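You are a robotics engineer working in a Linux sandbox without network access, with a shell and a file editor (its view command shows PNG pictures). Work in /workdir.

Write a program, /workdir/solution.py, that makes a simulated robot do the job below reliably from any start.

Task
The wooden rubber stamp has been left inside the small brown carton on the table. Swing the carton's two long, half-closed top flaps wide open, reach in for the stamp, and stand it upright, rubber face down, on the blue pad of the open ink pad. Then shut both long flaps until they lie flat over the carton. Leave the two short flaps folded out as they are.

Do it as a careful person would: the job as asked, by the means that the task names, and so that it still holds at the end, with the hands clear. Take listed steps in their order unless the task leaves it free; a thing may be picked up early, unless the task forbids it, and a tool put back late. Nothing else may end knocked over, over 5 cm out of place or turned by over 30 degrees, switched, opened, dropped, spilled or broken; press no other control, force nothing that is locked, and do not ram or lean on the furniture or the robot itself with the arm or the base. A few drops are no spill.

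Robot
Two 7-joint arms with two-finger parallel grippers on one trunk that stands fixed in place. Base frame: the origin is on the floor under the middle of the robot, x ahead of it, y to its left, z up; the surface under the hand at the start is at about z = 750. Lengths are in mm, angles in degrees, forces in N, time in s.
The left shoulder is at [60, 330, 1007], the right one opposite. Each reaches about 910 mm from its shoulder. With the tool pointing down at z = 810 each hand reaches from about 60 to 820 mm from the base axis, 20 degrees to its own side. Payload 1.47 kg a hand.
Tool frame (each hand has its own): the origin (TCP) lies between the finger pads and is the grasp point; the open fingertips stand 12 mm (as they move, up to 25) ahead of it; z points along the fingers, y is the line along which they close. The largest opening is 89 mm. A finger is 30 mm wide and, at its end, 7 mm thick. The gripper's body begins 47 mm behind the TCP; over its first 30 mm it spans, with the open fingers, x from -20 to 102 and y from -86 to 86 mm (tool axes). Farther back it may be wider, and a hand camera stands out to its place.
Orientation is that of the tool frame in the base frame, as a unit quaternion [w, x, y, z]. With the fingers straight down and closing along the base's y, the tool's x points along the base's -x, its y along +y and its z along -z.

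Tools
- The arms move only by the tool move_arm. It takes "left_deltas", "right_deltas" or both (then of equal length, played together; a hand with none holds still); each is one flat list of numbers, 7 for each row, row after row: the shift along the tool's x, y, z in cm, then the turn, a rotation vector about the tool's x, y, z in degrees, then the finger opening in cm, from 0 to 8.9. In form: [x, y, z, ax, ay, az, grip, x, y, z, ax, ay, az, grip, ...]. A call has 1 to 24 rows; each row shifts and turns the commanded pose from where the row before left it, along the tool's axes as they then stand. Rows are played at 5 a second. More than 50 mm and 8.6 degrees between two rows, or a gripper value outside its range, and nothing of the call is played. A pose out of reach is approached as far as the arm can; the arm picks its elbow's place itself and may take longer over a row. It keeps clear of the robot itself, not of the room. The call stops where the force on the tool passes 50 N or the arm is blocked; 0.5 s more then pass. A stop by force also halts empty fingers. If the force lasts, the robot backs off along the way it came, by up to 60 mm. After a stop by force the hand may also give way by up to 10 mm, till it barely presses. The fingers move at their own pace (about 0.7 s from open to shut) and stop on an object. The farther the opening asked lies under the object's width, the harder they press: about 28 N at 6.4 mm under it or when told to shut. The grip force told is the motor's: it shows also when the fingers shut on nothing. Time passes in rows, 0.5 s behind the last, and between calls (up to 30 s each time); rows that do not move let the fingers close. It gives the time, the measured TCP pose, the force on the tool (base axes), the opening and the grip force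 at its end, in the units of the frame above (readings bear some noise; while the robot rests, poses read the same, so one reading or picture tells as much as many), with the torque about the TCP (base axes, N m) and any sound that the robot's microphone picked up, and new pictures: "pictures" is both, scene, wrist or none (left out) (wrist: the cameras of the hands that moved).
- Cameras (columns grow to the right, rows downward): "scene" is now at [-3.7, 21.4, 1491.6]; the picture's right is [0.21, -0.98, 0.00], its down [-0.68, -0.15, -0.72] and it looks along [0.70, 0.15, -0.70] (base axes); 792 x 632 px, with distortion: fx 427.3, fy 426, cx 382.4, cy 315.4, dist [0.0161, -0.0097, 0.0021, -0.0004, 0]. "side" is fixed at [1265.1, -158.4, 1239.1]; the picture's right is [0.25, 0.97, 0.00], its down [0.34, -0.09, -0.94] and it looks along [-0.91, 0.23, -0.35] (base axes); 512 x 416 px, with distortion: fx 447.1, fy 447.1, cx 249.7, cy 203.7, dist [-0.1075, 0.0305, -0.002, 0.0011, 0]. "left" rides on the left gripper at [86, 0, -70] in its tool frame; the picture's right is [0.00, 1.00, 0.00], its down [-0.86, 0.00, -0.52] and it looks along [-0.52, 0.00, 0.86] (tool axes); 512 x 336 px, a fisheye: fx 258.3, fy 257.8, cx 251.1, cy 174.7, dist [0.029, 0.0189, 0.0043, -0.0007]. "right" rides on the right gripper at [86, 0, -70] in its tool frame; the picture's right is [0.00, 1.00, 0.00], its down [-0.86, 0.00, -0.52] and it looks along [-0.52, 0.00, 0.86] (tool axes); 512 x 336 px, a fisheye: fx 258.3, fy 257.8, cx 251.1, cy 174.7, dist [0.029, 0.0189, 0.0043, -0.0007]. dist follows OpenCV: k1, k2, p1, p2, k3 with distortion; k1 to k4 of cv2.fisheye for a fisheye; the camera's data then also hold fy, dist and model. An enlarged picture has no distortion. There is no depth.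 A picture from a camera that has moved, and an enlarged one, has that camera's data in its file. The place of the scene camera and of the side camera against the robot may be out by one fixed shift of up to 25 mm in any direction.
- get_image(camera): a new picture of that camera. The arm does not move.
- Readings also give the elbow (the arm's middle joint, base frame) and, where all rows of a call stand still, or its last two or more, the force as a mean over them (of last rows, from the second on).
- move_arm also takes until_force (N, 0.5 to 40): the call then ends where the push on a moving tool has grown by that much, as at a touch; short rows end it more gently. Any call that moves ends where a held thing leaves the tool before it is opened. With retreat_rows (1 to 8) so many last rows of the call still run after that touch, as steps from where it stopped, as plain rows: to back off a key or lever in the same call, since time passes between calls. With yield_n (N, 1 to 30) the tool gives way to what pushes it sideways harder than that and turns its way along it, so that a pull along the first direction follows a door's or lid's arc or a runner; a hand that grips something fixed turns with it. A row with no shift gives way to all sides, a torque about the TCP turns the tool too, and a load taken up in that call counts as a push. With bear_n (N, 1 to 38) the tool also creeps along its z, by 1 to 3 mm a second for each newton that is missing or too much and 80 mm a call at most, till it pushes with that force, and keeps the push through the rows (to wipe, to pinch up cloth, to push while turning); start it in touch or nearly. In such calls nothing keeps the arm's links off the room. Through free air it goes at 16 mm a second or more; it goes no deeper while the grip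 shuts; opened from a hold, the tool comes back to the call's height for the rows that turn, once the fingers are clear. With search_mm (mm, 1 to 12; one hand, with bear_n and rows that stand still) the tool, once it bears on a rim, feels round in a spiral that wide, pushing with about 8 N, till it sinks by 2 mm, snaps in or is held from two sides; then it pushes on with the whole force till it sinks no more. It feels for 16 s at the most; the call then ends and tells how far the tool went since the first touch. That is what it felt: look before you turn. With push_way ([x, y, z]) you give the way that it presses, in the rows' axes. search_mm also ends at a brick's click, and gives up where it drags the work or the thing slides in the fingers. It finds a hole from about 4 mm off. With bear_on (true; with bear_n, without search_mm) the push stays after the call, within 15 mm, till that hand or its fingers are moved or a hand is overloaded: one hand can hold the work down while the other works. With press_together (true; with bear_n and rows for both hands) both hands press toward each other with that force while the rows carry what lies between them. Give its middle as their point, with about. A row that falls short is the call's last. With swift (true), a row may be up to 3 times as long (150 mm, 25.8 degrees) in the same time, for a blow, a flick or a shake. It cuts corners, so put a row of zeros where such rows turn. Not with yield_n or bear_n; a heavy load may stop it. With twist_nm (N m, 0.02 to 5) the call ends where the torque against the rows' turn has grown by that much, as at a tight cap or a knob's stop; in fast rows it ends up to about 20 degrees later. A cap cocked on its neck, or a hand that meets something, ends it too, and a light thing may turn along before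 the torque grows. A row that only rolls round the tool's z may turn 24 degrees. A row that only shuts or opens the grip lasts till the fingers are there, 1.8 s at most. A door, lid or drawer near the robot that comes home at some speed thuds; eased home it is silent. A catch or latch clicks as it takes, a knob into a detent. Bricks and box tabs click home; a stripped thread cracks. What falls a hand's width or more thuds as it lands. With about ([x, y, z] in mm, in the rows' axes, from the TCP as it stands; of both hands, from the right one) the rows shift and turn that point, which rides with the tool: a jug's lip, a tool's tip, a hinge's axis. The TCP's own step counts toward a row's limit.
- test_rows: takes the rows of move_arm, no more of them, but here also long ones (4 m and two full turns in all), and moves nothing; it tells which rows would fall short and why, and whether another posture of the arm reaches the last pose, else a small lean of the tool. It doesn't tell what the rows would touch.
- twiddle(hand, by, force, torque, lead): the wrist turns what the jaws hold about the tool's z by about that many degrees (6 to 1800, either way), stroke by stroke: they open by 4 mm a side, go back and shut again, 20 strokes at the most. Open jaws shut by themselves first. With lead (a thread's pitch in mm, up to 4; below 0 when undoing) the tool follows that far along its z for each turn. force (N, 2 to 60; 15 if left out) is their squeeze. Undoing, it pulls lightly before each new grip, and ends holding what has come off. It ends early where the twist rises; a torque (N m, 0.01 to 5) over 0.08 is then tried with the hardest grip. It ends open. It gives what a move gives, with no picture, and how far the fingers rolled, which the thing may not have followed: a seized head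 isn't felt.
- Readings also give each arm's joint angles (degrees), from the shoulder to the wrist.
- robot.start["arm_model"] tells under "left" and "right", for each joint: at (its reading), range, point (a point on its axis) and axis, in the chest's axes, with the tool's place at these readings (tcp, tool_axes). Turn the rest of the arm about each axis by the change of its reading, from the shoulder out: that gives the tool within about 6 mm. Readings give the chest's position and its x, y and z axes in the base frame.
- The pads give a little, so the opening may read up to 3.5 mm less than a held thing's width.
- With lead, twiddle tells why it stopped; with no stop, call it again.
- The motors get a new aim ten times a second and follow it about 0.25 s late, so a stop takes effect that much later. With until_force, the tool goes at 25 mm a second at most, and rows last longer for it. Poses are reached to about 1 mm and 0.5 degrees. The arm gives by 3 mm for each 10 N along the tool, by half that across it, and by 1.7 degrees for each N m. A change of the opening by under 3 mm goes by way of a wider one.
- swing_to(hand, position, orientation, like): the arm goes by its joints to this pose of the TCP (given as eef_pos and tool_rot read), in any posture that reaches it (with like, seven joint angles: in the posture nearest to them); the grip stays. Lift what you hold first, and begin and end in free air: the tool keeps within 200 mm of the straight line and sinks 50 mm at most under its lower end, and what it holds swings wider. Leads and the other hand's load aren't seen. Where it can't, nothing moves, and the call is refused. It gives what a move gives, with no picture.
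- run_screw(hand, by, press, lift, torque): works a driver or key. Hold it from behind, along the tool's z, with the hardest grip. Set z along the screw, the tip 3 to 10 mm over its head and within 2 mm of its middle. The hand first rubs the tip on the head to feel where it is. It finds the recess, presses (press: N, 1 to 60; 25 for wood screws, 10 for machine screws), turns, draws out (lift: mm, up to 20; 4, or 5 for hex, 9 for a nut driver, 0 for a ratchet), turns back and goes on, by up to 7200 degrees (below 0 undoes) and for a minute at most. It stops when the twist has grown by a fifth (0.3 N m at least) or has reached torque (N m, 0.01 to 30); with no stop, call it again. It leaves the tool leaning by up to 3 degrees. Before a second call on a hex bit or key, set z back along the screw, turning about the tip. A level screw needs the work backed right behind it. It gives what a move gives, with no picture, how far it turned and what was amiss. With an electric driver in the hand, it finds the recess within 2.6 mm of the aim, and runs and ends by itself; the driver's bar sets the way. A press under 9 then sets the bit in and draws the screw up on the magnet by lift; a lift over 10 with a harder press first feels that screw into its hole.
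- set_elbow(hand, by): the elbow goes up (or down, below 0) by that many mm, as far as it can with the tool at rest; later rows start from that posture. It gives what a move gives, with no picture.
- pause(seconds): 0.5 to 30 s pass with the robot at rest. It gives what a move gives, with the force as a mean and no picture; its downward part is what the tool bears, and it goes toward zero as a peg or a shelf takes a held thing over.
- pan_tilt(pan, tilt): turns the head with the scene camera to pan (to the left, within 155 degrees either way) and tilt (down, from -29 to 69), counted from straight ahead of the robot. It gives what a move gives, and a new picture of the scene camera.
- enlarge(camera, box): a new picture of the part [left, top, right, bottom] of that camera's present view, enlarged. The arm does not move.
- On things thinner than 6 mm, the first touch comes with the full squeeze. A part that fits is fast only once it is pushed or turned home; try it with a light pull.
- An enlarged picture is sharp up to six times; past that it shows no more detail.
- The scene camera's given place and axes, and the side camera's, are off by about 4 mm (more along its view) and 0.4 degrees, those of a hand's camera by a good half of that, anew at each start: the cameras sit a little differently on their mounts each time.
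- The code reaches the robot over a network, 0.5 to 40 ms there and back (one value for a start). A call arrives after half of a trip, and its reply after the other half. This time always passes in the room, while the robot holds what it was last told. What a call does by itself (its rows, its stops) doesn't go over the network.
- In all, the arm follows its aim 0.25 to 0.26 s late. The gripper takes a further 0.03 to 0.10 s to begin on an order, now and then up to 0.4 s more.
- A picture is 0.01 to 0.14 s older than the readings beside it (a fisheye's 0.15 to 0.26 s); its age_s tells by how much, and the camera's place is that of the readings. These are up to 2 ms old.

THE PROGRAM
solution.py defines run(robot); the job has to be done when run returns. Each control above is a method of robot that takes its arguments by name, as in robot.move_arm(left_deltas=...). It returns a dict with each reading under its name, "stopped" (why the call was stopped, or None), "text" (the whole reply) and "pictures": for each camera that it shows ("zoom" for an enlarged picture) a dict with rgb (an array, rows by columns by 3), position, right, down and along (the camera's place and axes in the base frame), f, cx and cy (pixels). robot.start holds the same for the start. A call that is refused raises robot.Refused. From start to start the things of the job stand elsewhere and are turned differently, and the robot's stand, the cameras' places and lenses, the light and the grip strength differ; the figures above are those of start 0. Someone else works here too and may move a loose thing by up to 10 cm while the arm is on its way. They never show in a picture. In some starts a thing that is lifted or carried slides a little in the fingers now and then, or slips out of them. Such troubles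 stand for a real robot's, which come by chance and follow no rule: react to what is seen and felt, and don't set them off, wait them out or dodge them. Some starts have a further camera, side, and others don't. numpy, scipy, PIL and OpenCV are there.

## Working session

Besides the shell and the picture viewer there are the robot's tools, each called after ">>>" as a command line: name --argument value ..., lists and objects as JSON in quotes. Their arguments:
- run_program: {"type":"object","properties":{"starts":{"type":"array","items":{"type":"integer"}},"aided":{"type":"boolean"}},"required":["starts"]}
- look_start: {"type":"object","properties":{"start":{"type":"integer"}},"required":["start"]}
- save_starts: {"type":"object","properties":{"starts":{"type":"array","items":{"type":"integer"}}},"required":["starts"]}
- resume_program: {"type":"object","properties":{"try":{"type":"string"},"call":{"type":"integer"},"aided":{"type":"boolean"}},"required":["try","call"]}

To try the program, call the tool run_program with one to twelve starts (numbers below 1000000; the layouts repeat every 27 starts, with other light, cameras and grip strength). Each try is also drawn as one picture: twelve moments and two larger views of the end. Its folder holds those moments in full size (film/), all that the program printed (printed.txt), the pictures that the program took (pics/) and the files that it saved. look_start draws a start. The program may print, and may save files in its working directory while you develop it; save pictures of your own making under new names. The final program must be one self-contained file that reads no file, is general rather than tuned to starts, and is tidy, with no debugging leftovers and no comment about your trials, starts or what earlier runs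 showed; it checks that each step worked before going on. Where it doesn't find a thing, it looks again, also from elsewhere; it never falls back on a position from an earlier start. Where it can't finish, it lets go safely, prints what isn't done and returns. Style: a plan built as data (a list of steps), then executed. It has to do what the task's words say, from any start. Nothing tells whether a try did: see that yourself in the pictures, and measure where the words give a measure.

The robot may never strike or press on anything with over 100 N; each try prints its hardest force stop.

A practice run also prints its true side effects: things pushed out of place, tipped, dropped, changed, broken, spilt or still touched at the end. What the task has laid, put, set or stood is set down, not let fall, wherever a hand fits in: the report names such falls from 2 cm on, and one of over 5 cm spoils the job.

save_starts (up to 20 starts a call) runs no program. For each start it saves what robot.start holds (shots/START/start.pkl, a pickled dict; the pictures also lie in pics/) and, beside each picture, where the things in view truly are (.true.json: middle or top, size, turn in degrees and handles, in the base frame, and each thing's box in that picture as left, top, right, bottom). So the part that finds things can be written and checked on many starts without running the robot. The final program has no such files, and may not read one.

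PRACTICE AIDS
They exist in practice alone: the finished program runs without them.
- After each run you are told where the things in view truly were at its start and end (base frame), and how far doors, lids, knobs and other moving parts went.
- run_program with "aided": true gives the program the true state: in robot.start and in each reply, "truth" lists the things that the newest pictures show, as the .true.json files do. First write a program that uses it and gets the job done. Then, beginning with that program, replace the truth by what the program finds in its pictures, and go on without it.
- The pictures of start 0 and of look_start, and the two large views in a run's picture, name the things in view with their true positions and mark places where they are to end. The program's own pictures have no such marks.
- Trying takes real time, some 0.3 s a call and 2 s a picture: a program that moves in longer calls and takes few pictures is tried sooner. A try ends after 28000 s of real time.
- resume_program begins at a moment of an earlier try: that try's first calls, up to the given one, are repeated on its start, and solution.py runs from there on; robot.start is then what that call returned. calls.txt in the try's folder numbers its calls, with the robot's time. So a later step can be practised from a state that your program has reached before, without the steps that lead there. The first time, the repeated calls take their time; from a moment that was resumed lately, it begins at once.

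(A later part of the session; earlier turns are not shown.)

```bash
cd /workdir; wc -l dev/src/*; cat dev/src/1_shapes.py dev/src/2_vision.py
```

```text
  267 dev/src/1_shapes.py
  517 dev/src/2_vision.py
  259 dev/src/3_planning.py
  141 dev/src/4_robot.py
  448 dev/src/5_steps.py
 1632 total
"""Open the carton, stand its rubber stamp on the ink pad, and shut the carton again.

Lengths are in mm and angles in degrees. A pose is a 4 x 4 matrix in the base frame. A box is
the 4 x 4 matrix that maps the cube [-1, 1]^3 onto it. The plan is the list PLAN at the end.
"""
from contextlib import suppress
from dataclasses import dataclass, replace
from functools import cached_property, partial
from itertools import chain, dropwhile, product
from operator import itemgetter
from typing import Callable

import cv2
import numpy as np
from scipy import ndimage
from scipy.spatial.transform import Rotation


class Snag(Exception):
    """An attempt went wrong in a way that a fresh look and another attempt may mend."""


# ---------------------------------------------------------------------------------------------
# Geometry

UP = np.array([0.0, 0.0, 1.0])
CORNERS = np.array(list(product((-1.0, 1.0), repeat=3)))
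NO_BOXES = np.zeros((0, 4, 4))


def spin(axis, angle):
    """The poses that are turned by the given angles about a coordinate axis."""
    angle = np.radians(np.asarray(angle, float))
    i, j = {"x": (1, 2), "y": (2, 0), "z": (0, 1)}[axis]
    poses = np.tile(np.eye(4), angle.shape + (1, 1))
    poses[..., i, i] = poses[..., j, j] = np.cos(angle)
    poses[..., j, i] = np.sin(angle)
    poses[..., i, j] = -np.sin(angle)
    return poses


def shift(x, y, z):
    """The poses that are shifted by the given lengths."""
    offset = np.stack(np.broadcast_arrays(x, y, z), -1)
    poses = np.tile(np.eye(4), offset.shape[:-1] + (1, 1))
    poses[..., :3, 3] = offset
    return poses


def place_of(poses):
    return poses[..., :3, 3]


def moved(poses, offset):
    """The poses shifted along the base axes."""
    return shift(*np.moveaxis(np.asarray(offset, float), -1, 0)) @ poses


def carry(poses, points):
    """The points (n, 3), given in each of the poses' own axes, in the base frame."""
    return points @ np.swapaxes(poses[..., :3, :3], -1, -2) + poses[..., None, :3, 3]


def within(frame, points, half):
    """Which points lie over the rectangle with these half sizes in the frame's x and y."""
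    return (np.abs(carry(np.linalg.inv(frame), points)[..., :2]) < half).all(-1)


def unit(vectors):
    return vectors / np.maximum(np.linalg.norm(vectors, axis=-1, keepdims=True), 1e-9)


def heading_of(vectors):
    return np.degrees(np.arctan2(vectors[..., 1], vectors[..., 0]))


def wrap(angle, period=360.0):
    return (angle + period / 2) % period - period / 2


def difference(a, b):
    """The shift (base axes) and the turn (a's axes) that lead from pose a to pose b."""
    turn = Rotation.from_matrix(a[:3, :3].T @ b[:3, :3]).as_rotvec(degrees=True)
    return place_of(b) - place_of(a), turn


def differ(a, b, length, angle):
    offset, turn = difference(a, b)
    return np.linalg.norm(offset) > length or np.linalg.norm(turn) > angle


def subdivide(path, stride, twist):
    """The poses along a path, after its first, no more than stride and twist apart."""
    poses = []
    for a, b in zip(path, path[1:]):
        offset, turn = difference(a, b)
        count = max(1, int(np.ceil(max(np.linalg.norm(offset) / stride,
                                       np.linalg.norm(turn) / twist))))
        for share in np.arange(1, count + 1) / count:
            pose = moved(a, offset * share)
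            pose[:3, :3] = a[:3, :3] @ Rotation.from_rotvec(turn * share, degrees=True).as_matrix()
            poses.append(pose)
    return np.array(poses)


def box(xs, ys, zs):
    """The box with these limits along the three axes."""
    limits = np.array([xs, ys, zs], float)
    return shift(*limits.mean(1)) @ np.diag([*np.ptp(limits, axis=1) / 2, 1.0])


def separation(a, b):
    """How far apart two equally long lists of boxes are at least; negative where they overlap."""
    edges_a, edges_b = np.swapaxes(a[:, :3, :3], 1, 2), np.swapaxes(b[:, :3, :3], 1, 2)
    crossed = np.cross(unit(edges_a)[:, :, None], unit(edges_b)[:, None]).reshape(-1, 9, 3)
    crossed = np.where(np.linalg.norm(crossed, axis=-1, keepdims=True) < 1e-3, UP, crossed)
    axes = unit(np.concatenate([edges_a, edges_b, crossed], 1))
    between = np.abs(axes @ (place_of(a) - place_of(b))[..., None])[..., 0]
    spans = np.abs(axes @ a[:, :3, :3]).sum(-1) + np.abs(axes @ b[:, :3, :3]).sum(-1)
    return (between - spans).max(1)


# ---------------------------------------------------------------------------------------------
# The shapes of the things and of the hand

TABLE = 750.0
LEFT, RIGHT = 1, -1
HANDS = {LEFT: "left", RIGHT: "right"}

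CARTON_LENGTH, CARTON_WIDTH, CARTON_HEIGHT, CARD = 250.0, 180.0, 130.0, 4.0
FLAP_DEPTH, SHORT_FLAP_DEPTH, FLAP_LIMIT = 88.0, 80.0, 170.0
CARTON_HALF = np.array([CARTON_LENGTH, CARTON_WIDTH]) / 2
RIM = TABLE + CARTON_HEIGHT
LONG_FLAP = box((-CARTON_LENGTH / 2, CARTON_LENGTH / 2), (-FLAP_DEPTH, 0), (0, CARD))
FLAP_INDEX = {LEFT: -2, RIGHT: -1}
SLAB_INDICES = [-2, -1, 3, 6]

# The stamp's own axes: the origin in the middle of the rubber face, x along it, z up the handle.
STAMP_BLOCK = box((-30.5, 30.5), (-14.5, 14.5), (4, 17.5))
STAMP_FACE = box((-28.5, 28.5), (-12.5, 12.5), (0, 4))
KNOB_HEIGHT, KNOB_RADIUS, KNOB_TAPER = 56.0, 15.5, 0.39
NECK_HEIGHT, NECK_RADIUS = 34.0, 7.8
STAMP_BOXES = np.array([STAMP_BLOCK, STAMP_FACE, box((-14, 14), (-14, 14), (17, 71))])
POSTURES = {
    "upright": np.eye(4),
    "on its side": shift(0, 0, 15) @ spin("x", 89),
    "on its end": shift(0, 0, 35.8) @ spin("y", 112),
}

# The ink pad's own axes: the origin in the middle of the blue top, x along it.
PAD_HALF = np.array([50.0, 31.0])
PAD_TOP = TABLE + 14.0
PAD_CASE = box((-55, 55), (-36, 36), (TABLE - PAD_TOP, 0))


def knob_of(stamp):
    return place_of(stamp @ shift(0, 0, KNOB_HEIGHT))


def middle_of(stamp):
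    return place_of(stamp @ shift(0, 0, 30))


def hinge_frame(side):
    """A long flap's hinge in the carton's axes, with x along it and y pointing outward."""
    return spin("z", 90 - 90 * side) @ shift(0, CARTON_WIDTH / 2, CARTON_HEIGHT)


def carton_body():
    """The floor, the walls and the folded-out short flaps in the carton's axes."""
    u, v = CARTON_LENGTH / 2, CARTON_WIDTH / 2
    long_wall = box((-u, u), (v - CARD, v), (0, CARTON_HEIGHT))
    short_wall = box((u - CARD, u), (-v, v), (0, CARTON_HEIGHT - 5))
    short_flap = (shift(u, 0, CARTON_HEIGHT - 5) @ spin("y", FLAP_LIMIT)
                  @ box((-SHORT_FLAP_DEPTH, 0), (CARD - v, v - CARD), (0, CARD)))
    half = np.array([long_wall, short_wall, short_flap])
    return np.array([box((-u, u), (-v, v), (0, CARD)), *half, *spin("z", 180) @ half])


CARTON_BODY = carton_body()


def carton_frames(values):
    """The axes of body, left flap and right flap, for rows of x, y, yaw and the flaps' angles."""
    x, y, yaw, left, right = np.moveaxis(np.asarray(values, float), -1, 0)
    frame = shift(x, y, TABLE) @ spin("z", yaw)
    return frame, *(frame @ hinge_frame(side) @ spin("x", -angle)
                    for side, angle in ((LEFT, left), (RIGHT, right)))


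def carton_boxes(values):
    frame, *flaps = carton_frames(values)
    return np.concatenate([frame[..., None, :, :] @ CARTON_BODY, np.stack(flaps, -3) @ LONG_FLAP], -3)


@dataclass(frozen=True)
class Carton:
    """Where the carton stands, and how far its long flaps are open (0 is shut)."""
    x: float
    y: float
    yaw: float
    left: float
    right: float

    @property
    def values(self):
        return np.array([self.x, self.y, self.yaw, self.left, self.right])

    @property
    def frame(self):
        return shift(self.x, self.y, TABLE) @ spin("z", self.yaw)

    @property
    def boxes(self):
        return carton_boxes(self.values)

    @property
    def grounds(self):
        """The floor and the open flaps, as rectangles (frame, half sizes) that can bear a thing."""
        grounds = [(self.frame @ shift(0, 0, CARD), CARTON_HALF)]
        for slab in self.boxes[SLAB_INDICES]:
            half = np.linalg.norm(slab[:3, :3], axis=0)
            underside = slab @ np.diag([*1 / half, 1]) @ spin("x", 180) @ shift(0, 0, half[2])
            if underside[2, 2] > 0.9:
                grounds.append((underside, half[:2] + KNOB_RADIUS))
        return grounds

    def angle(self, side):
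        return getattr(self, HANDS[side])

    def with_angle(self, side, angle):
        return replace(self, **{HANDS[side]: angle})

    def flap_frame(self, side, angle):
        """Axes in which the flap lies along -y from its hinge, with z out of its outer face."""
        return self.frame @ hinge_frame(side) @ spin("x", -angle)


WIDEST = 89.0
FINGER_BOXES = 4


def hand_boxes(opening):
    """The hand in the tool's axes: pads and fingers first, then linkage, body, camera, wrist."""
    def at_opening(values):
        return np.interp(opening, (0, 35, 55, WIDEST), values)

    inner, tip = opening / 2, at_opening((25, 25, 22.5, 12))
    knuckle_y, knuckle_z = at_opening((52, 68, 76, 87)), at_opening((-38, -47, -54, -68))
    halves = [box((-16, 16), (inner, inner + 7), (tip - 41, tip)),
              box((-11, 11), (inner + 6, inner + 14), (tip - 41, tip - 10)),
              box((-14, 14), (inner, (inner + 16 + knuckle_y) / 2), (-60, tip - 42)),
              box((-8, 8), (inner, knuckle_y), (-95, (tip - 46 + knuckle_z) / 2))]
    return np.array([*(spin("z", turn) @ half for half in halves for turn in (0, 180)),
                     box((-23, 30), (-53, 53), (-85, -47)),
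                     box((-39, 39), (-53, 53), (-160, -85)),
                     box((-57, -33), (-14, 14), (-121, -82)),
                     box((30, 85), (-7, 7), (-130, -88)),
                     box((72, 111), (-15, 15), (-101, -66)),
                     box((-48, 48), (-48, 48), (-295, -160))])


def tool_turn(heading, tilt):
    """The tool leaning from straight down toward a heading; above 0 the camera is on top."""
    return spin("z", heading) @ spin("y", -np.asarray(tilt, float)) @ spin("x", 180)


# ---------------------------------------------------------------------------------------------
# Vision: colours tell roughly where a thing is, and its edges tell exactly

# Each colour's hue, how far it may stray from that, and its least strength.
COLOURS = {"cloth": (5, 27, 0.22), "brown": (-60, 28, 0.22), "blue": (122, 38, 0.28)}
WORK_AREA = ((250.0, 1000.0), (-700.0, 700.0))


def edge_strokes(boxes, spacing):
    """Short strokes along the edges of boxes; each two rows are the ends of one stroke."""
    strokes = []
    for shape, axis in product(boxes, range(3)):
        count = int(2 * np.linalg.norm(shape[:3, axis]) / spacing)
        ends = [(2 * (k + end) / count - 1, a, b)
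                for a, b, k, end in product((-1, 1), (-1, 1), range(count), (0.45, 0.55))]
        strokes.append(carry(shape, np.roll(np.reshape(ends, (-1, 3)), axis, 1)))
    return np.concatenate(strokes)


def in_sight(eye, points, boxes):
    """Which points (..., n, 3) are not hidden from the eye by the boxes (..., m, 4, 4)."""
    into = np.linalg.inv(boxes).astype(np.float32)
    rays = np.swapaxes(points - eye, -1, -2).astype(np.float32)
    pace = 1 / (into[..., :3, :3] @ rays[..., None, :, :] + 1e-7)
    middle = -(into @ np.float32([*eye, 1]))[..., :3, None] * pace
    enter, leave = (middle - np.abs(pace)).max(-2), (middle + np.abs(pace)).min(-2)
    inside = leave.clip(0, 1) - enter.clip(0, 1)
    return inside.max(-2, initial=0) * np.linalg.norm(rays, axis=-2) < 1.0


def lattice(xs, ys, step):
    """The points of a grid in the plane z = 0, as an array of columns, rows and coordinates."""
    x, y = np.meshgrid(np.arange(xs[0], xs[1] + 1e-6, step), np.arange(ys[0], ys[1] + 1e-6, step),
                       indexing="ij")
    return np.stack([x, y, np.zeros_like(x)], -1)


def square_round(middle, reach):
    return np.add.outer(middle, (-reach, reach))


def climb(score, values, steps):
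    """Tries all steps up and down from the values, and goes on while the score rises."""
    moves = np.array(list(product(*[(0, -step, step) if step else (0,) for step in steps])))
    for _ in range(8):
        best = score(values + moves).argmax()
        if best == 0:
            break
        values = values + moves[best]
    return values


def peaks(scores, count, spacing):
    """The indices of the highest local maxima of a map."""
    tops = np.argwhere((scores == ndimage.maximum_filter(scores, 2 * spacing + 1)) & (scores > 0))
    return [tuple(top) for top in tops[np.argsort(-scores[tuple(tops.T)])[:count]]]


class View:
    """A picture with its camera, and with the boxes that stand in the foreground."""

    def __init__(self, picture, foreground):
        self.picture, self.foreground, self.edge_maps = picture, foreground, {}
        self.size = np.array(picture["rgb"].shape[1::-1])
        self.pose = shift(*picture["position"])
        self.pose[:3, :3] = np.column_stack([picture[axis] for axis in ("right", "down", "along")])
        self.eye = place_of(self.pose)

    def past(self, boxes):
        """The same view with more boxes in the foreground."""
        return View(self.picture, np.concatenate([self.foreground, boxes]))

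    def project(self, points):
        """The pixels of points; far outside the picture for those that the lens can't show."""
        x, y, z = np.moveaxis((points - self.eye) @ self.pose[:3, :3], -1, 0)
        lens = self.picture
        aside = np.sqrt(x * x + y * y) + 1e-9
        if lens.get("model") == "fisheye":
            angle = np.arctan2(aside, z)
            bent = angle * np.polyval([*lens["dist"][::-1], 1], angle ** 2) / aside
            a, b, shown = x * bent, y * bent, angle < 1.4
        else:
            a, b, shown = x / z.clip(1e-3), y / z.clip(1e-3), aside < 1.8 * z
            if "dist" in lens:
                k1, k2, p1, p2, k3 = lens["dist"]
                square = (a * a + b * b).clip(0, 4)
                bent = np.polyval([k3, k2, k1, 1], square) + 2 * (p1 * b + p2 * a)
                a, b = a * bent + p2 * square, b * bent + p1 * square
        pixels = np.stack([lens["f"] * a + lens["cx"],
                           lens.get("fy", lens["f"]) * b + lens["cy"]], -1)
        return np.where(shown[..., None], pixels, -1e4)

    def scale_at(self, point):
        """The pixels for each mm of a thing at that point."""
        return self.picture["f"] / np.linalg.norm(point - self.eye)

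    @staticmethod
    def sample(image, pixels):
        """The image's values at the pixels, and zero outside it."""
        flat = pixels.reshape(-1, 2).astype(np.float32)
        block = np.resize(flat, (len(flat) // 1000 + 1, 1000, 2))
        values = cv2.remap(image, block, None, cv2.INTER_LINEAR)
        return values.reshape(-1, *image.shape[2:])[:len(flat)].reshape(
            pixels.shape[:-1] + image.shape[2:])

< truncated lines 380-502 >
...ros(len(angles))
    for view in views:
        support, seen = view.support(carry(frames, np.array([[rim], [rim + CARD * UP]])), 1.1)
        seen = seen[0] * in_sight(view.eye, carry(frames, rim[::2] + CARD / 2 * UP), screens)
        outside = ((view.eye - place_of(frames)) * frames[:, :3, 2]).sum(-1, keepdims=True) > 0
        amiss = view.shows("cloth", face) + outside * view.shows("dark", face)
        scores += (((support.max(0) - 0.35) * seen).sum(-1)
                   - (amiss * in_sight(view.eye, face, screens)).sum(-1) / 2)
    return float(angles[scores.argmax()])


def spot_carton(views, carton, reach):
    """Roughly where, within reach of its last place, a carton with such flaps is."""
    def cardness(points):
        card, cloth = (sum(view.shows(colour, points) for view in views) for colour in ("brown", "cloth"))
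        return (card - cloth) / np.maximum(card + cloth, 1)

    step, levels = 10.0, TABLE + np.array([10.0, 65.0, 125.0])
    ground = lattice(*square_round((carton.x, carton.y), reach + 250), step)
    maps = [cardness(ground + level * UP).astype(np.float32) for level in levels]
    patch = lattice((-250, 250), (-250, 250), step)
    flaps_out = [FLAP_DEPTH * max(0, -np.cos(np.radians(carton.angle(side)))) for side in HANDS]
    found = []
    for yaw in np.arange(-45, 46, 7.5) + carton.yaw:
        u, v, _ = np.moveaxis(carry(spin("z", -yaw), patch), -1, 0)
        along, across = np.abs(u) < CARTON_LENGTH / 2, np.abs(v) < CARTON_WIDTH / 2
        top = (across & (np.abs(u) < CARTON_LENGTH / 2 + SHORT_FLAP_DEPTH)
               | along & (v < CARTON_WIDTH / 2 + flaps_out[0]) & (-v < CARTON_WIDTH / 2 + flaps_out[1]))
        scores = 0
        for shape, level in zip((along & across, along & across, top), maps):
            rim = ndimage.binary_dilation(shape, iterations=4) & ~shape
            template = (shape / shape.sum() - 0.5 * rim / rim.sum()).astype(np.float32)
            scores = scores + cv2.matchTemplate(level, template, cv2.TM_CCORR) / len(levels)
        cell = np.unravel_index(scores.argmax(), scores.shape)
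        x, y = np.array(cell) * step - reach + (carton.x, carton.y)
        found.append((scores.max(), replace(carton, x=x, y=y, yaw=yaw)))
    score, carton = max(found, key=itemgetter(0))
    return carton if score > 0.5 else None


def fit_carton(views, carton, flaps):
    """The carton's exact place and the angles of the given flaps, or None if it isn't seen."""
    model = CartonModel()
    carton = spot_carton(views, carton, 130)
    if carton is None:
        return None
    for blurs in ((8, 4, 2), (2, 1.2)):
        carton = Carton(*model.refine(views, carton.values, (1, 1, 0.4, 0, 0), blurs))
        for flap in flaps:
            carton = carton.with_angle(flap, scan_flap(views, carton, flap))
    return carton if model.quality(views, carton.values, 1.5) > 0.2 else None


class PadModel(Model):
    """The values are a shift and a turn on the table, from a pose."""
    STROKES = np.concatenate([edge_strokes([box(*np.outer(PAD_HALF, (-1, 1)), (0, 0))], 6),
                              edge_strokes([PAD_CASE], 8)])
    AREA = lattice((-68, 68), (-50, 50), 4).reshape(-1, 3)
    BEYOND = (np.abs(AREA[:, :2]) - PAD_HALF).max(1)

    def __init__(self, pad):
        self.pad = pad

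    def pose(self, values):
        x, y, yaw = np.moveaxis(values, -1, 0)
        return self.pad @ shift(x, y, 0) @ spin("z", yaw)

    def boxes(self, values):
        return self.pose(values)[..., None, :, :] @ PAD_CASE

    def strokes(self, values, eye):
        return carry(self.pose(values), self.STROKES)

    def likeness(self, view, values):
        """How much a place looks like a blue rectangle of the pad's size with a dark rim."""
        pixels = view.project(carry(self.pose(values), self.AREA))
        seen, blue, dark = (view.sample(mask, pixels)
                            for mask in (view.unhidden, view.masks["blue"], view.masks["dark"]))

        def share(mask, zone):
            return mask[..., zone].sum(-1) / (seen[..., zone].sum(-1) + 0.1 * zone.sum())

        return (share(blue, self.BEYOND < -2) - 2 * share(blue, self.BEYOND > 6)
                + 0.3 * share(dark * (1 - blue), np.abs(self.BEYOND - 3) < 2.5))


def spot_blobs(view, colour, area, level, size):
    """The middles of the most distinct patches of a colour and a size, at a level over an area."""
    step = 4.0
    ground = lattice(*area, step) + level * UP
    mask = view.shows(colour, ground).astype(np.float32)
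    blobs = (ndimage.gaussian_filter(mask, 0.25 * size / step, mode="constant")
             - ndimage.gaussian_filter(mask, 0.7 * size / step, mode="constant"))
    return [ground[cell] for cell in peaks(blobs, 5, 8) if blobs[cell] > 0.1]


def spot_pad(views, area):
    """Roughly the pose of the ink pad in the area, or None if nothing there looks like it."""
    found = []
    for view in views:
        for middle in spot_blobs(view, "blue", area, PAD_TOP, 72):
            model = PadModel(shift(*middle))
            score = partial(model.likeness, view)
            trials = np.array([(0.0, 0.0, yaw) for yaw in range(0, 180, 30)])
            for values in trials[np.argsort(-score(trials))[:2]]:
                for steps in ((8, 8, 12), (3, 3, 4)):
                    values = climb(score, values, steps)
                found.append((score(values), model.pose(values)))
    likeness, pad = max(found, key=itemgetter(0), default=(0, None))
    return pad if likeness > 0.6 else None


def fit_pad(view, pad):
    """The exact pose of the ink pad where it is thought to be, or None if it isn't seen there."""
    model, leeway = PadModel(pad), np.array([6.0, 6.0, 8.0])
    values = climb(lambda trials: model.likeness(view, trials) - ((trials / leeway) ** 2).sum(-1) / 50,
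                   np.zeros(3), (2, 2, 3))
    values = model.refine([view], values, (1, 1, 1.5), (1.5, 0.8), leeway=leeway)
    return model.pose(values) if model.likeness(view, values) > 0.65 else None


def handle_radius(height):
    """The radius of the largest ball in the stamp's handle at this height."""
    return np.maximum(KNOB_RADIUS - KNOB_TAPER * (KNOB_HEIGHT - height), NECK_RADIUS)


def handle_outline(stamps, eye):
    """Strokes along the outline that the handle shows: round the knob, then down both flanks."""
    knobs, axis = knob_of(stamps)[..., None, :], stamps[..., None, :3, 2]
    ray = unit(knobs - eye)
    aside = np.cross(ray, axis) + 1e-6
    shoulder = np.arccos((-KNOB_TAPER / np.linalg.norm(aside, axis=-1)).clip(-1))
    round_knob = (np.arange(-15, 15).repeat(2) + np.tile((0.4, 0.6), 30)) / 15
    flank = np.tile(np.add.outer((53, 49, 45, 41, 37, 30, 26, 22), (0.5, -0.5)).ravel(), 2)
    heights = np.append(np.full(60, KNOB_HEIGHT), flank)
    angles = (np.append(round_knob, np.repeat((1, -1), 16))
              * np.where(heights > NECK_HEIGHT, shoulder, np.pi / 2))[..., None]
    spokes = np.cross(unit(aside), ray) * np.cos(angles) + unit(aside) * np.sin(angles)
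    return knobs + axis * (heights - KNOB_HEIGHT)[:, None] + spokes * handle_radius(heights)[:, None]


class StampModel(Model):
    """The values are a shift of the knob and turns about it, in the given axes, from a pose."""
    STROKES = edge_strokes([STAMP_BLOCK], 4.5)
    BALLS = np.array([KNOB_HEIGHT, 46, 37, 29, 22])

    def __init__(self, stamp, axes=np.eye(4)):
        self.axes = moved(axes, knob_of(stamp) - place_of(axes))
        self.local = np.linalg.inv(self.axes) @ stamp

    def pose(self, values):
        x, y, z, roll, pitch, yaw = np.moveaxis(values, -1, 0)
        return (self.axes @ shift(x, y, z) @ spin("x", roll) @ spin("y", pitch) @ spin("z", yaw)
                @ self.local)

    def boxes(self, values):
        return self.pose(values)[..., None, :, :] @ STAMP_BOXES[:2]

    def strokes(self, values, eye):
        pose = self.pose(values)
        return np.concatenate([carry(pose, self.STROKES), handle_outline(pose, eye)], -2)

    def visible(self, view, values, screens):
        points = self.strokes(values, view.eye)[..., ::2, :]
        balls = carry(self.pose(values), np.outer(self.BALLS, UP))[..., None, :, :] - points[..., None, :]
        back = unit(view.eye - points)[..., None, :]
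        miss = balls - back * (balls * back).sum(-1, keepdims=True).clip(0)
        past_handle = (np.linalg.norm(miss, axis=-1) > handle_radius(self.BALLS) - 0.8).all(-1)
        return super().visible(view, values, screens) & past_handle

    def likeness(self, view, values, blur, screens):
        """How distinct the outlines of block and handle both are from what lies beside them."""
        strokes = self.strokes(values, view.eye)
        across = unit(np.cross(strokes[1::2] - strokes[::2], strokes[::2] - view.eye)).repeat(2, 0)
        support, seen = view.support(strokes + np.multiply.outer((0, -4, -3, 3, 4), across), blur)
        seen = seen[0] * self.visible(view, values, screens)
        distinct = support[0] - 0.7 * support[1:].mean(0)
        parts = np.split(np.array([distinct * seen, seen]), [len(self.STROKES) // 2], 1)
        return np.sqrt(np.prod([max(part.sum(), 0) / (shown.sum() + 15) for part, shown in parts]))

    def settle(self, view, trials, blurs, screens):
        """The likeness and the pose after the best of the trials was fitted on its ground."""
        values = trials[self.quality([view], trials, 1.25 * blurs[0], screens).argmax()]
        values = self.refine([view], values, (1, 1, 0, 0, 0, 2), blurs, screens)
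        return self.likeness(view, values, 0.75 * blurs[-1], screens), self.pose(values)


def on_ground(xs, ys, yaws):
    """The values of a StampModel for all these shifts and turns on the ground."""
    return np.array(list(product(xs, ys, [0], [0], [0], yaws)), float)


def roundness(view, knobs):
    """How well a knob's round outline shows at each place, but for the gap of its neck."""
    angles = np.radians(np.arange(0, 360, 10).repeat(2) + np.tile((-1, 1), 36))
    ray = unit(knobs - view.eye)[..., None, :]
    first = unit(np.cross(ray, (0.3, 0.9, 0.3)))
    spokes = first * np.cos(angles)[:, None] + np.cross(ray, first) * np.sin(angles)[:, None]
    support, seen = view.support(knobs[..., None, :] + KNOB_RADIUS * spokes, 1.1)
    return ndimage.uniform_filter1d(support * seen, 24, mode="wrap").max(-1)


def find_stamp(view, near, reach, grounds, screens):
    """The likeness and the pose of what looks most like a resting stamp within reach of a point.

    The grounds are the rectangles (frame, half sizes) on which it may rest.
    """
    turns, found = on_ground([0], [0], range(0, 360, 8)), []
    for (frame, half), posture in product(grounds, POSTURES.values()):
        middle = carry(np.linalg.inv(frame), near[None])[0, :2]
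        area = np.clip(square_round(middle, reach).T, -half, half).T
        places = carry(frame, lattice(*area, 2.5) + knob_of(posture)[2] * UP)
        possible = in_sight(view.eye, places, screens) & (np.ptp(area, axis=1) > 0).all()
        possible &= view.sample(view.unhidden - view.masks["cloth"], view.project(places)) > 0.5
        for cover, size in grounds:
            if 0 < cover[2, 3] - frame[2, 3] < 30:
                possible &= ~within(cover, places, size)
        if not possible.any():
            continue
        scores = np.zeros(possible.shape)
        scores[possible] = roundness(view, places[possible])
        for cell in peaks(scores, 5, 3):
            stamp = frame @ posture
            model = StampModel(moved(stamp, places[cell] - knob_of(stamp)), frame)
            found.append((*model.settle(view, turns, (1.2,), screens), frame))
    found.sort(key=itemgetter(0), reverse=True)
    fits = [StampModel(stamp, frame).settle(view, turns[:1], (0.9, 0.6), screens)
            for _, stamp, frame in found[:6]]
    return max(fits, key=itemgetter(0), default=(0, None))


def track_stamp(view, stamp, screens):
    """The likeness and the exact pose of a stamp that is thought to rest at this pose."""
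    trials = on_ground(range(-8, 9, 2), range(-8, 9, 2), (-6, 0, 6))
    return StampModel(stamp).settle(view, trials, (0.9, 0.6), screens)


def fit_held_stamp(views, stamp, tool):
    """The stamp's pose between the fingers, where it may have slid and turned, or None."""
    model = StampModel(stamp, tool)
    values = model.refine(views, np.zeros(6), (1, 0.5, 1, 1.5, 1.5, 1.5), (2.5, 1.4, 0.7),
                          leeway=np.array([4, 5, 4, 2, 7, 5]))
    centred = values * (1, 0, 1, 1, 1, 1)
    return model.pose(centred) if model.quality(views, values, 0.7) > 0.25 else None


class HeightMap:
    """How high the other things on the table are at most; all is high until it has been seen."""
    STEP = 10.0
    LEVELS = TABLE + np.arange(0, 230, 10)
    GROUND = lattice(*WORK_AREA, STEP)

    def __init__(self):
        self.tops = np.full(self.GROUND.shape[:2], self.LEVELS[-1])
        self.bare = np.zeros(self.tops.shape, bool)

    def carve(self, views, carton, pad):
        """Counts as free all space through which the cloth shows in one of the views."""
        space = self.GROUND[:, :, None] + self.LEVELS[:, None] * UP
        free = np.max([view.shows("cloth", space) for view in views], 0) > 0.5
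        free[..., -1] = True
        tops = self.LEVELS[free.argmax(-1)]
        self.bare = free[..., 0]
        table = np.zeros(tops.shape, np.uint8)
        cells = np.argwhere(ndimage.binary_opening(self.bare, iterations=2))[:, ::-1]
        cv2.fillConvexPoly(table, cv2.convexHull(cells.astype(np.int32)), 1)
        modelled = (within(carton.frame, self.GROUND, CARTON_HALF + (120, 50))
                    | within(pad, self.GROUND, PAD_HALF + (30, 100)) & (tops < TABLE + 120))
        tall = (table > 0) & ~modelled & (tops > TABLE + 45)
        self.tops = ndimage.grey_dilation(ndimage.grey_opening(np.where(tall, tops, TABLE), 3), 3)

    def at(self, points):
        cells = ((points[..., :2] - self.GROUND[0, 0, :2]) / self.STEP).round().astype(int)
        cells = cells.clip(0, np.array(self.tops.shape) - 1)
        return self.tops[cells[..., 0], cells[..., 1]]

    def free_spots(self, carton, pad):
        """Bare places with room all round: by the pad, in front, and on the carton's far side."""
        def distance_from(cells):
            return ndimage.distance_transform_edt(~cells) * self.STEP

        tall = (self.tops > TABLE) | within(carton.frame, self.GROUND, CARTON_HALF + FLAP_DEPTH)
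        taken = ~self.bare | within(pad, self.GROUND, PAD_HALF + (20, 90))
        free = (distance_from(taken) >= 45) & (distance_from(tall) >= 50)
        free &= within(shift(580, 0, 0), self.GROUND, (200, 520))
        places, cramped = self.GROUND[free][:, :2], (140 - distance_from(tall)[free]).clip(0)
        aims = [(580, pad[1, 3]), (400, 0), (520, 2 * carton.y - pad[1, 3])] if free.any() else []
        return [places[(cramped + np.linalg.norm(places - aim, axis=-1) / 2).argmin()]
                for aim in aims]
```

```bash
cd /workdir; sed -n 108,240p dev/src/2_vision.py
```

```text
        """A mask of the picture without its border and its foreground."""
        mask = np.zeros(self.size[::-1], np.float32)
        mask[3:-3, 3:-3] = 1
        skin = np.array(list(product(np.linspace(-1, 1, 7), repeat=3)))
        for part in self.foreground:
            pixels = self.project(carry(part, skin))
            pixels = pixels[pixels[:, 0] > -1e4]
            holds_eye = np.abs(carry(np.linalg.inv(part), self.eye[None])).max() < 1.2
            if len(pixels) > 2 and not holds_eye:
                cv2.fillConvexPoly(mask, cv2.convexHull(pixels.round().astype(np.int32)), 0)
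        return mask

    def shades(self, blur, floor):
        """The brightness, redness and blueness of each pixel, as logarithms."""
        smooth = cv2.GaussianBlur(self.picture["rgb"].astype(np.float32), (0, 0), blur)
        red, green, blue = np.moveaxis(np.log(smooth + floor), -1, 0)
        return np.stack([(red + green + blue) / 3, red - green, blue - green], -1)

    @cached_property
    def masks(self):
        """For each colour a mask of the pixels that have it."""
        shades = self.shades(1.0, 4)
        hue, strength = heading_of(shades[..., 1:]), np.linalg.norm(shades[..., 1:], axis=-1)
        masks = {name: (np.abs(wrap(hue - middle)) < stray) & (strength > least)
                 for name, (middle, stray, least) in COLOURS.items()}
        masks["dark"] = shades[..., 0] < np.median(shades[..., 0][self.unhidden > 0]) - 0.55
        return {name: self.unhidden * mask for name, mask in masks.items()}

    def shows(self, colour, points):
        """For each point, 1 where the picture has that colour there and else 0."""
        return self.sample(self.masks[colour], self.project(points))

    def edges(self, blur):
        """For each pixel the squared slopes of the shades, in units of the picture's grain."""
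        blur = round(2 ** (round(2 * np.log2(max(blur, 0.8))) / 2), 2)
        if blur not in self.edge_maps:
            down, right = np.gradient(self.shades(blur, 12) * np.float32([1, 0.8, 0.8]), axis=(0, 1))
            tensor = np.stack([right * right, right * down, down * down], -1).sum(-2)
            grain = np.median((tensor[..., 0] + tensor[..., 2])[self.unhidden > 0])
            self.edge_maps[blur] = np.dstack([tensor / (6 * grain + 1e-9), self.unhidden])
        return self.edge_maps[blur]

    def support(self, strokes, blur):
        """For each stroke how well an edge runs along it (0 to 1), and whether it can be seen."""
        pixels = self.project(strokes)
        first, second = pixels[..., ::2, :], pixels[..., 1::2, :]
        u, v = np.moveaxis(unit(second - first), -1, 0)
        edges = self.edges(blur * self.scale_at(strokes.reshape(-1, 3).mean(0)))
        xx, xy, yy, seen = np.moveaxis(self.sample(edges, (first + second) / 2), -1, 0)
        along = (xx * u * u + 2 * xy * u * v + yy * v * v).clip(0)
        strength = (np.sqrt((xx + yy - along).clip(0)) - 1.5 * np.sqrt(along)).clip(0)
        return strength / (strength + 1), seen


class Model:
    """A thing whose outline can be laid over pictures for any values of its free quantities."""

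    def boxes(self, values):
        raise NotImplementedError

    def strokes(self, values, eye):
        raise NotImplementedError

    def visible(self, view, values, screens):
        """Which strokes neither the thing itself nor the screens hide."""
        points = self.strokes(values, view.eye)[..., ::2, :]
        boxes = self.boxes(values)
        screens = np.broadcast_to(screens, boxes.shape[:-3] + screens.shape)
        return in_sight(view.eye, points, np.concatenate([boxes, screens], -3))

    def evidence(self, views, values, blur, screens=NO_BOXES, visible=None):
        """The summed support of all strokes that can be seen, and their number."""
        total = count = 0.0
        for k, view in enumerate(views):
            support, seen = view.support(self.strokes(values, view.eye), blur)
            seen = seen * (visible[k] if visible else self.visible(view, values, screens))
            total, count = total + (support * seen).sum(-1), count + seen.sum(-1)
        return total, count

    def quality(self, views, values, blur, screens=NO_BOXES):
        total, count = self.evidence(views, values, blur, screens)
        return total / (count + 5)

    def refine(self, views, values, steps, blurs, screens=NO_BOXES, leeway=np.inf):
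        """Fits the values to ever finer edges; the steps are those for a blur of 1 mm.

        A value that strays from zero by its leeway costs as much as one stroke can earn.
        """
        for blur in blurs:
            visible = [self.visible(view, values, screens) for view in views]

            def score(trials):
                total, count = self.evidence(views, trials, blur, visible=visible)
                return total - 0.15 * count - ((trials / leeway) ** 2).sum(-1)

            for share in (1.0, 0.4):
                values = climb(score, values, np.array(steps) * blur * share)
        return values


class CartonModel(Model):
    """The values are those of a Carton."""
    BODY, FLAP = edge_strokes(CARTON_BODY, 16), edge_strokes([LONG_FLAP], 12)

    def boxes(self, values):
        return carton_boxes(values)

    def strokes(self, values, eye):
        frame, *flaps = carton_frames(values)
        return np.concatenate([carry(frame, self.BODY), *(carry(f, self.FLAP) for f in flaps)], -2)


def scan_flap(views, carton, flap):
    """The angle at which a flap's rim lies on edges, and neither cloth nor hollow shows in it."""
    angles = np.arange(0, FLAP_LIMIT + 1)
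    frames = carton.flap_frame(flap, angles)
    strokes = CartonModel.FLAP.reshape(-1, 2, 3)
    rim = strokes[(strokes[:, 0, 1] < -8) & (np.abs(strokes[:, 0, 2]) < 1)].reshape(-1, 3)
    face = carry(frames, lattice((-100, 100), (-78, -18), 20).reshape(-1, 3) + CARD * UP)
    screens = np.delete(carton.boxes, FLAP_INDEX[flap], 0)
    scores = np.zeros(len(angles))
    for view in views:
        support, seen = view.support(carry(frames, np.array([[rim], [rim + CARD * UP]])), 1.1)
        seen = seen[0] * in_sight(view.eye, carry(frames, rim[::2] + CARD / 2 * UP), screens)
        outside = ((view.eye - place_of(frames)) * frames[:, :3, 2]).sum(-1, keepdims=True) > 0
        amiss = view.shows("cloth", face) + outside * view.shows("dark", face)
        scores += (((support.max(0) - 0.35) * seen).sum(-1)
                   - (amiss * in_sight(view.eye, face, screens)).sum(-1) / 2)
    return float(angles[scores.argmax()])


def spot_carton(views, carton, reach):
    """Roughly where, within reach of its last place, a carton with such flaps is."""
```

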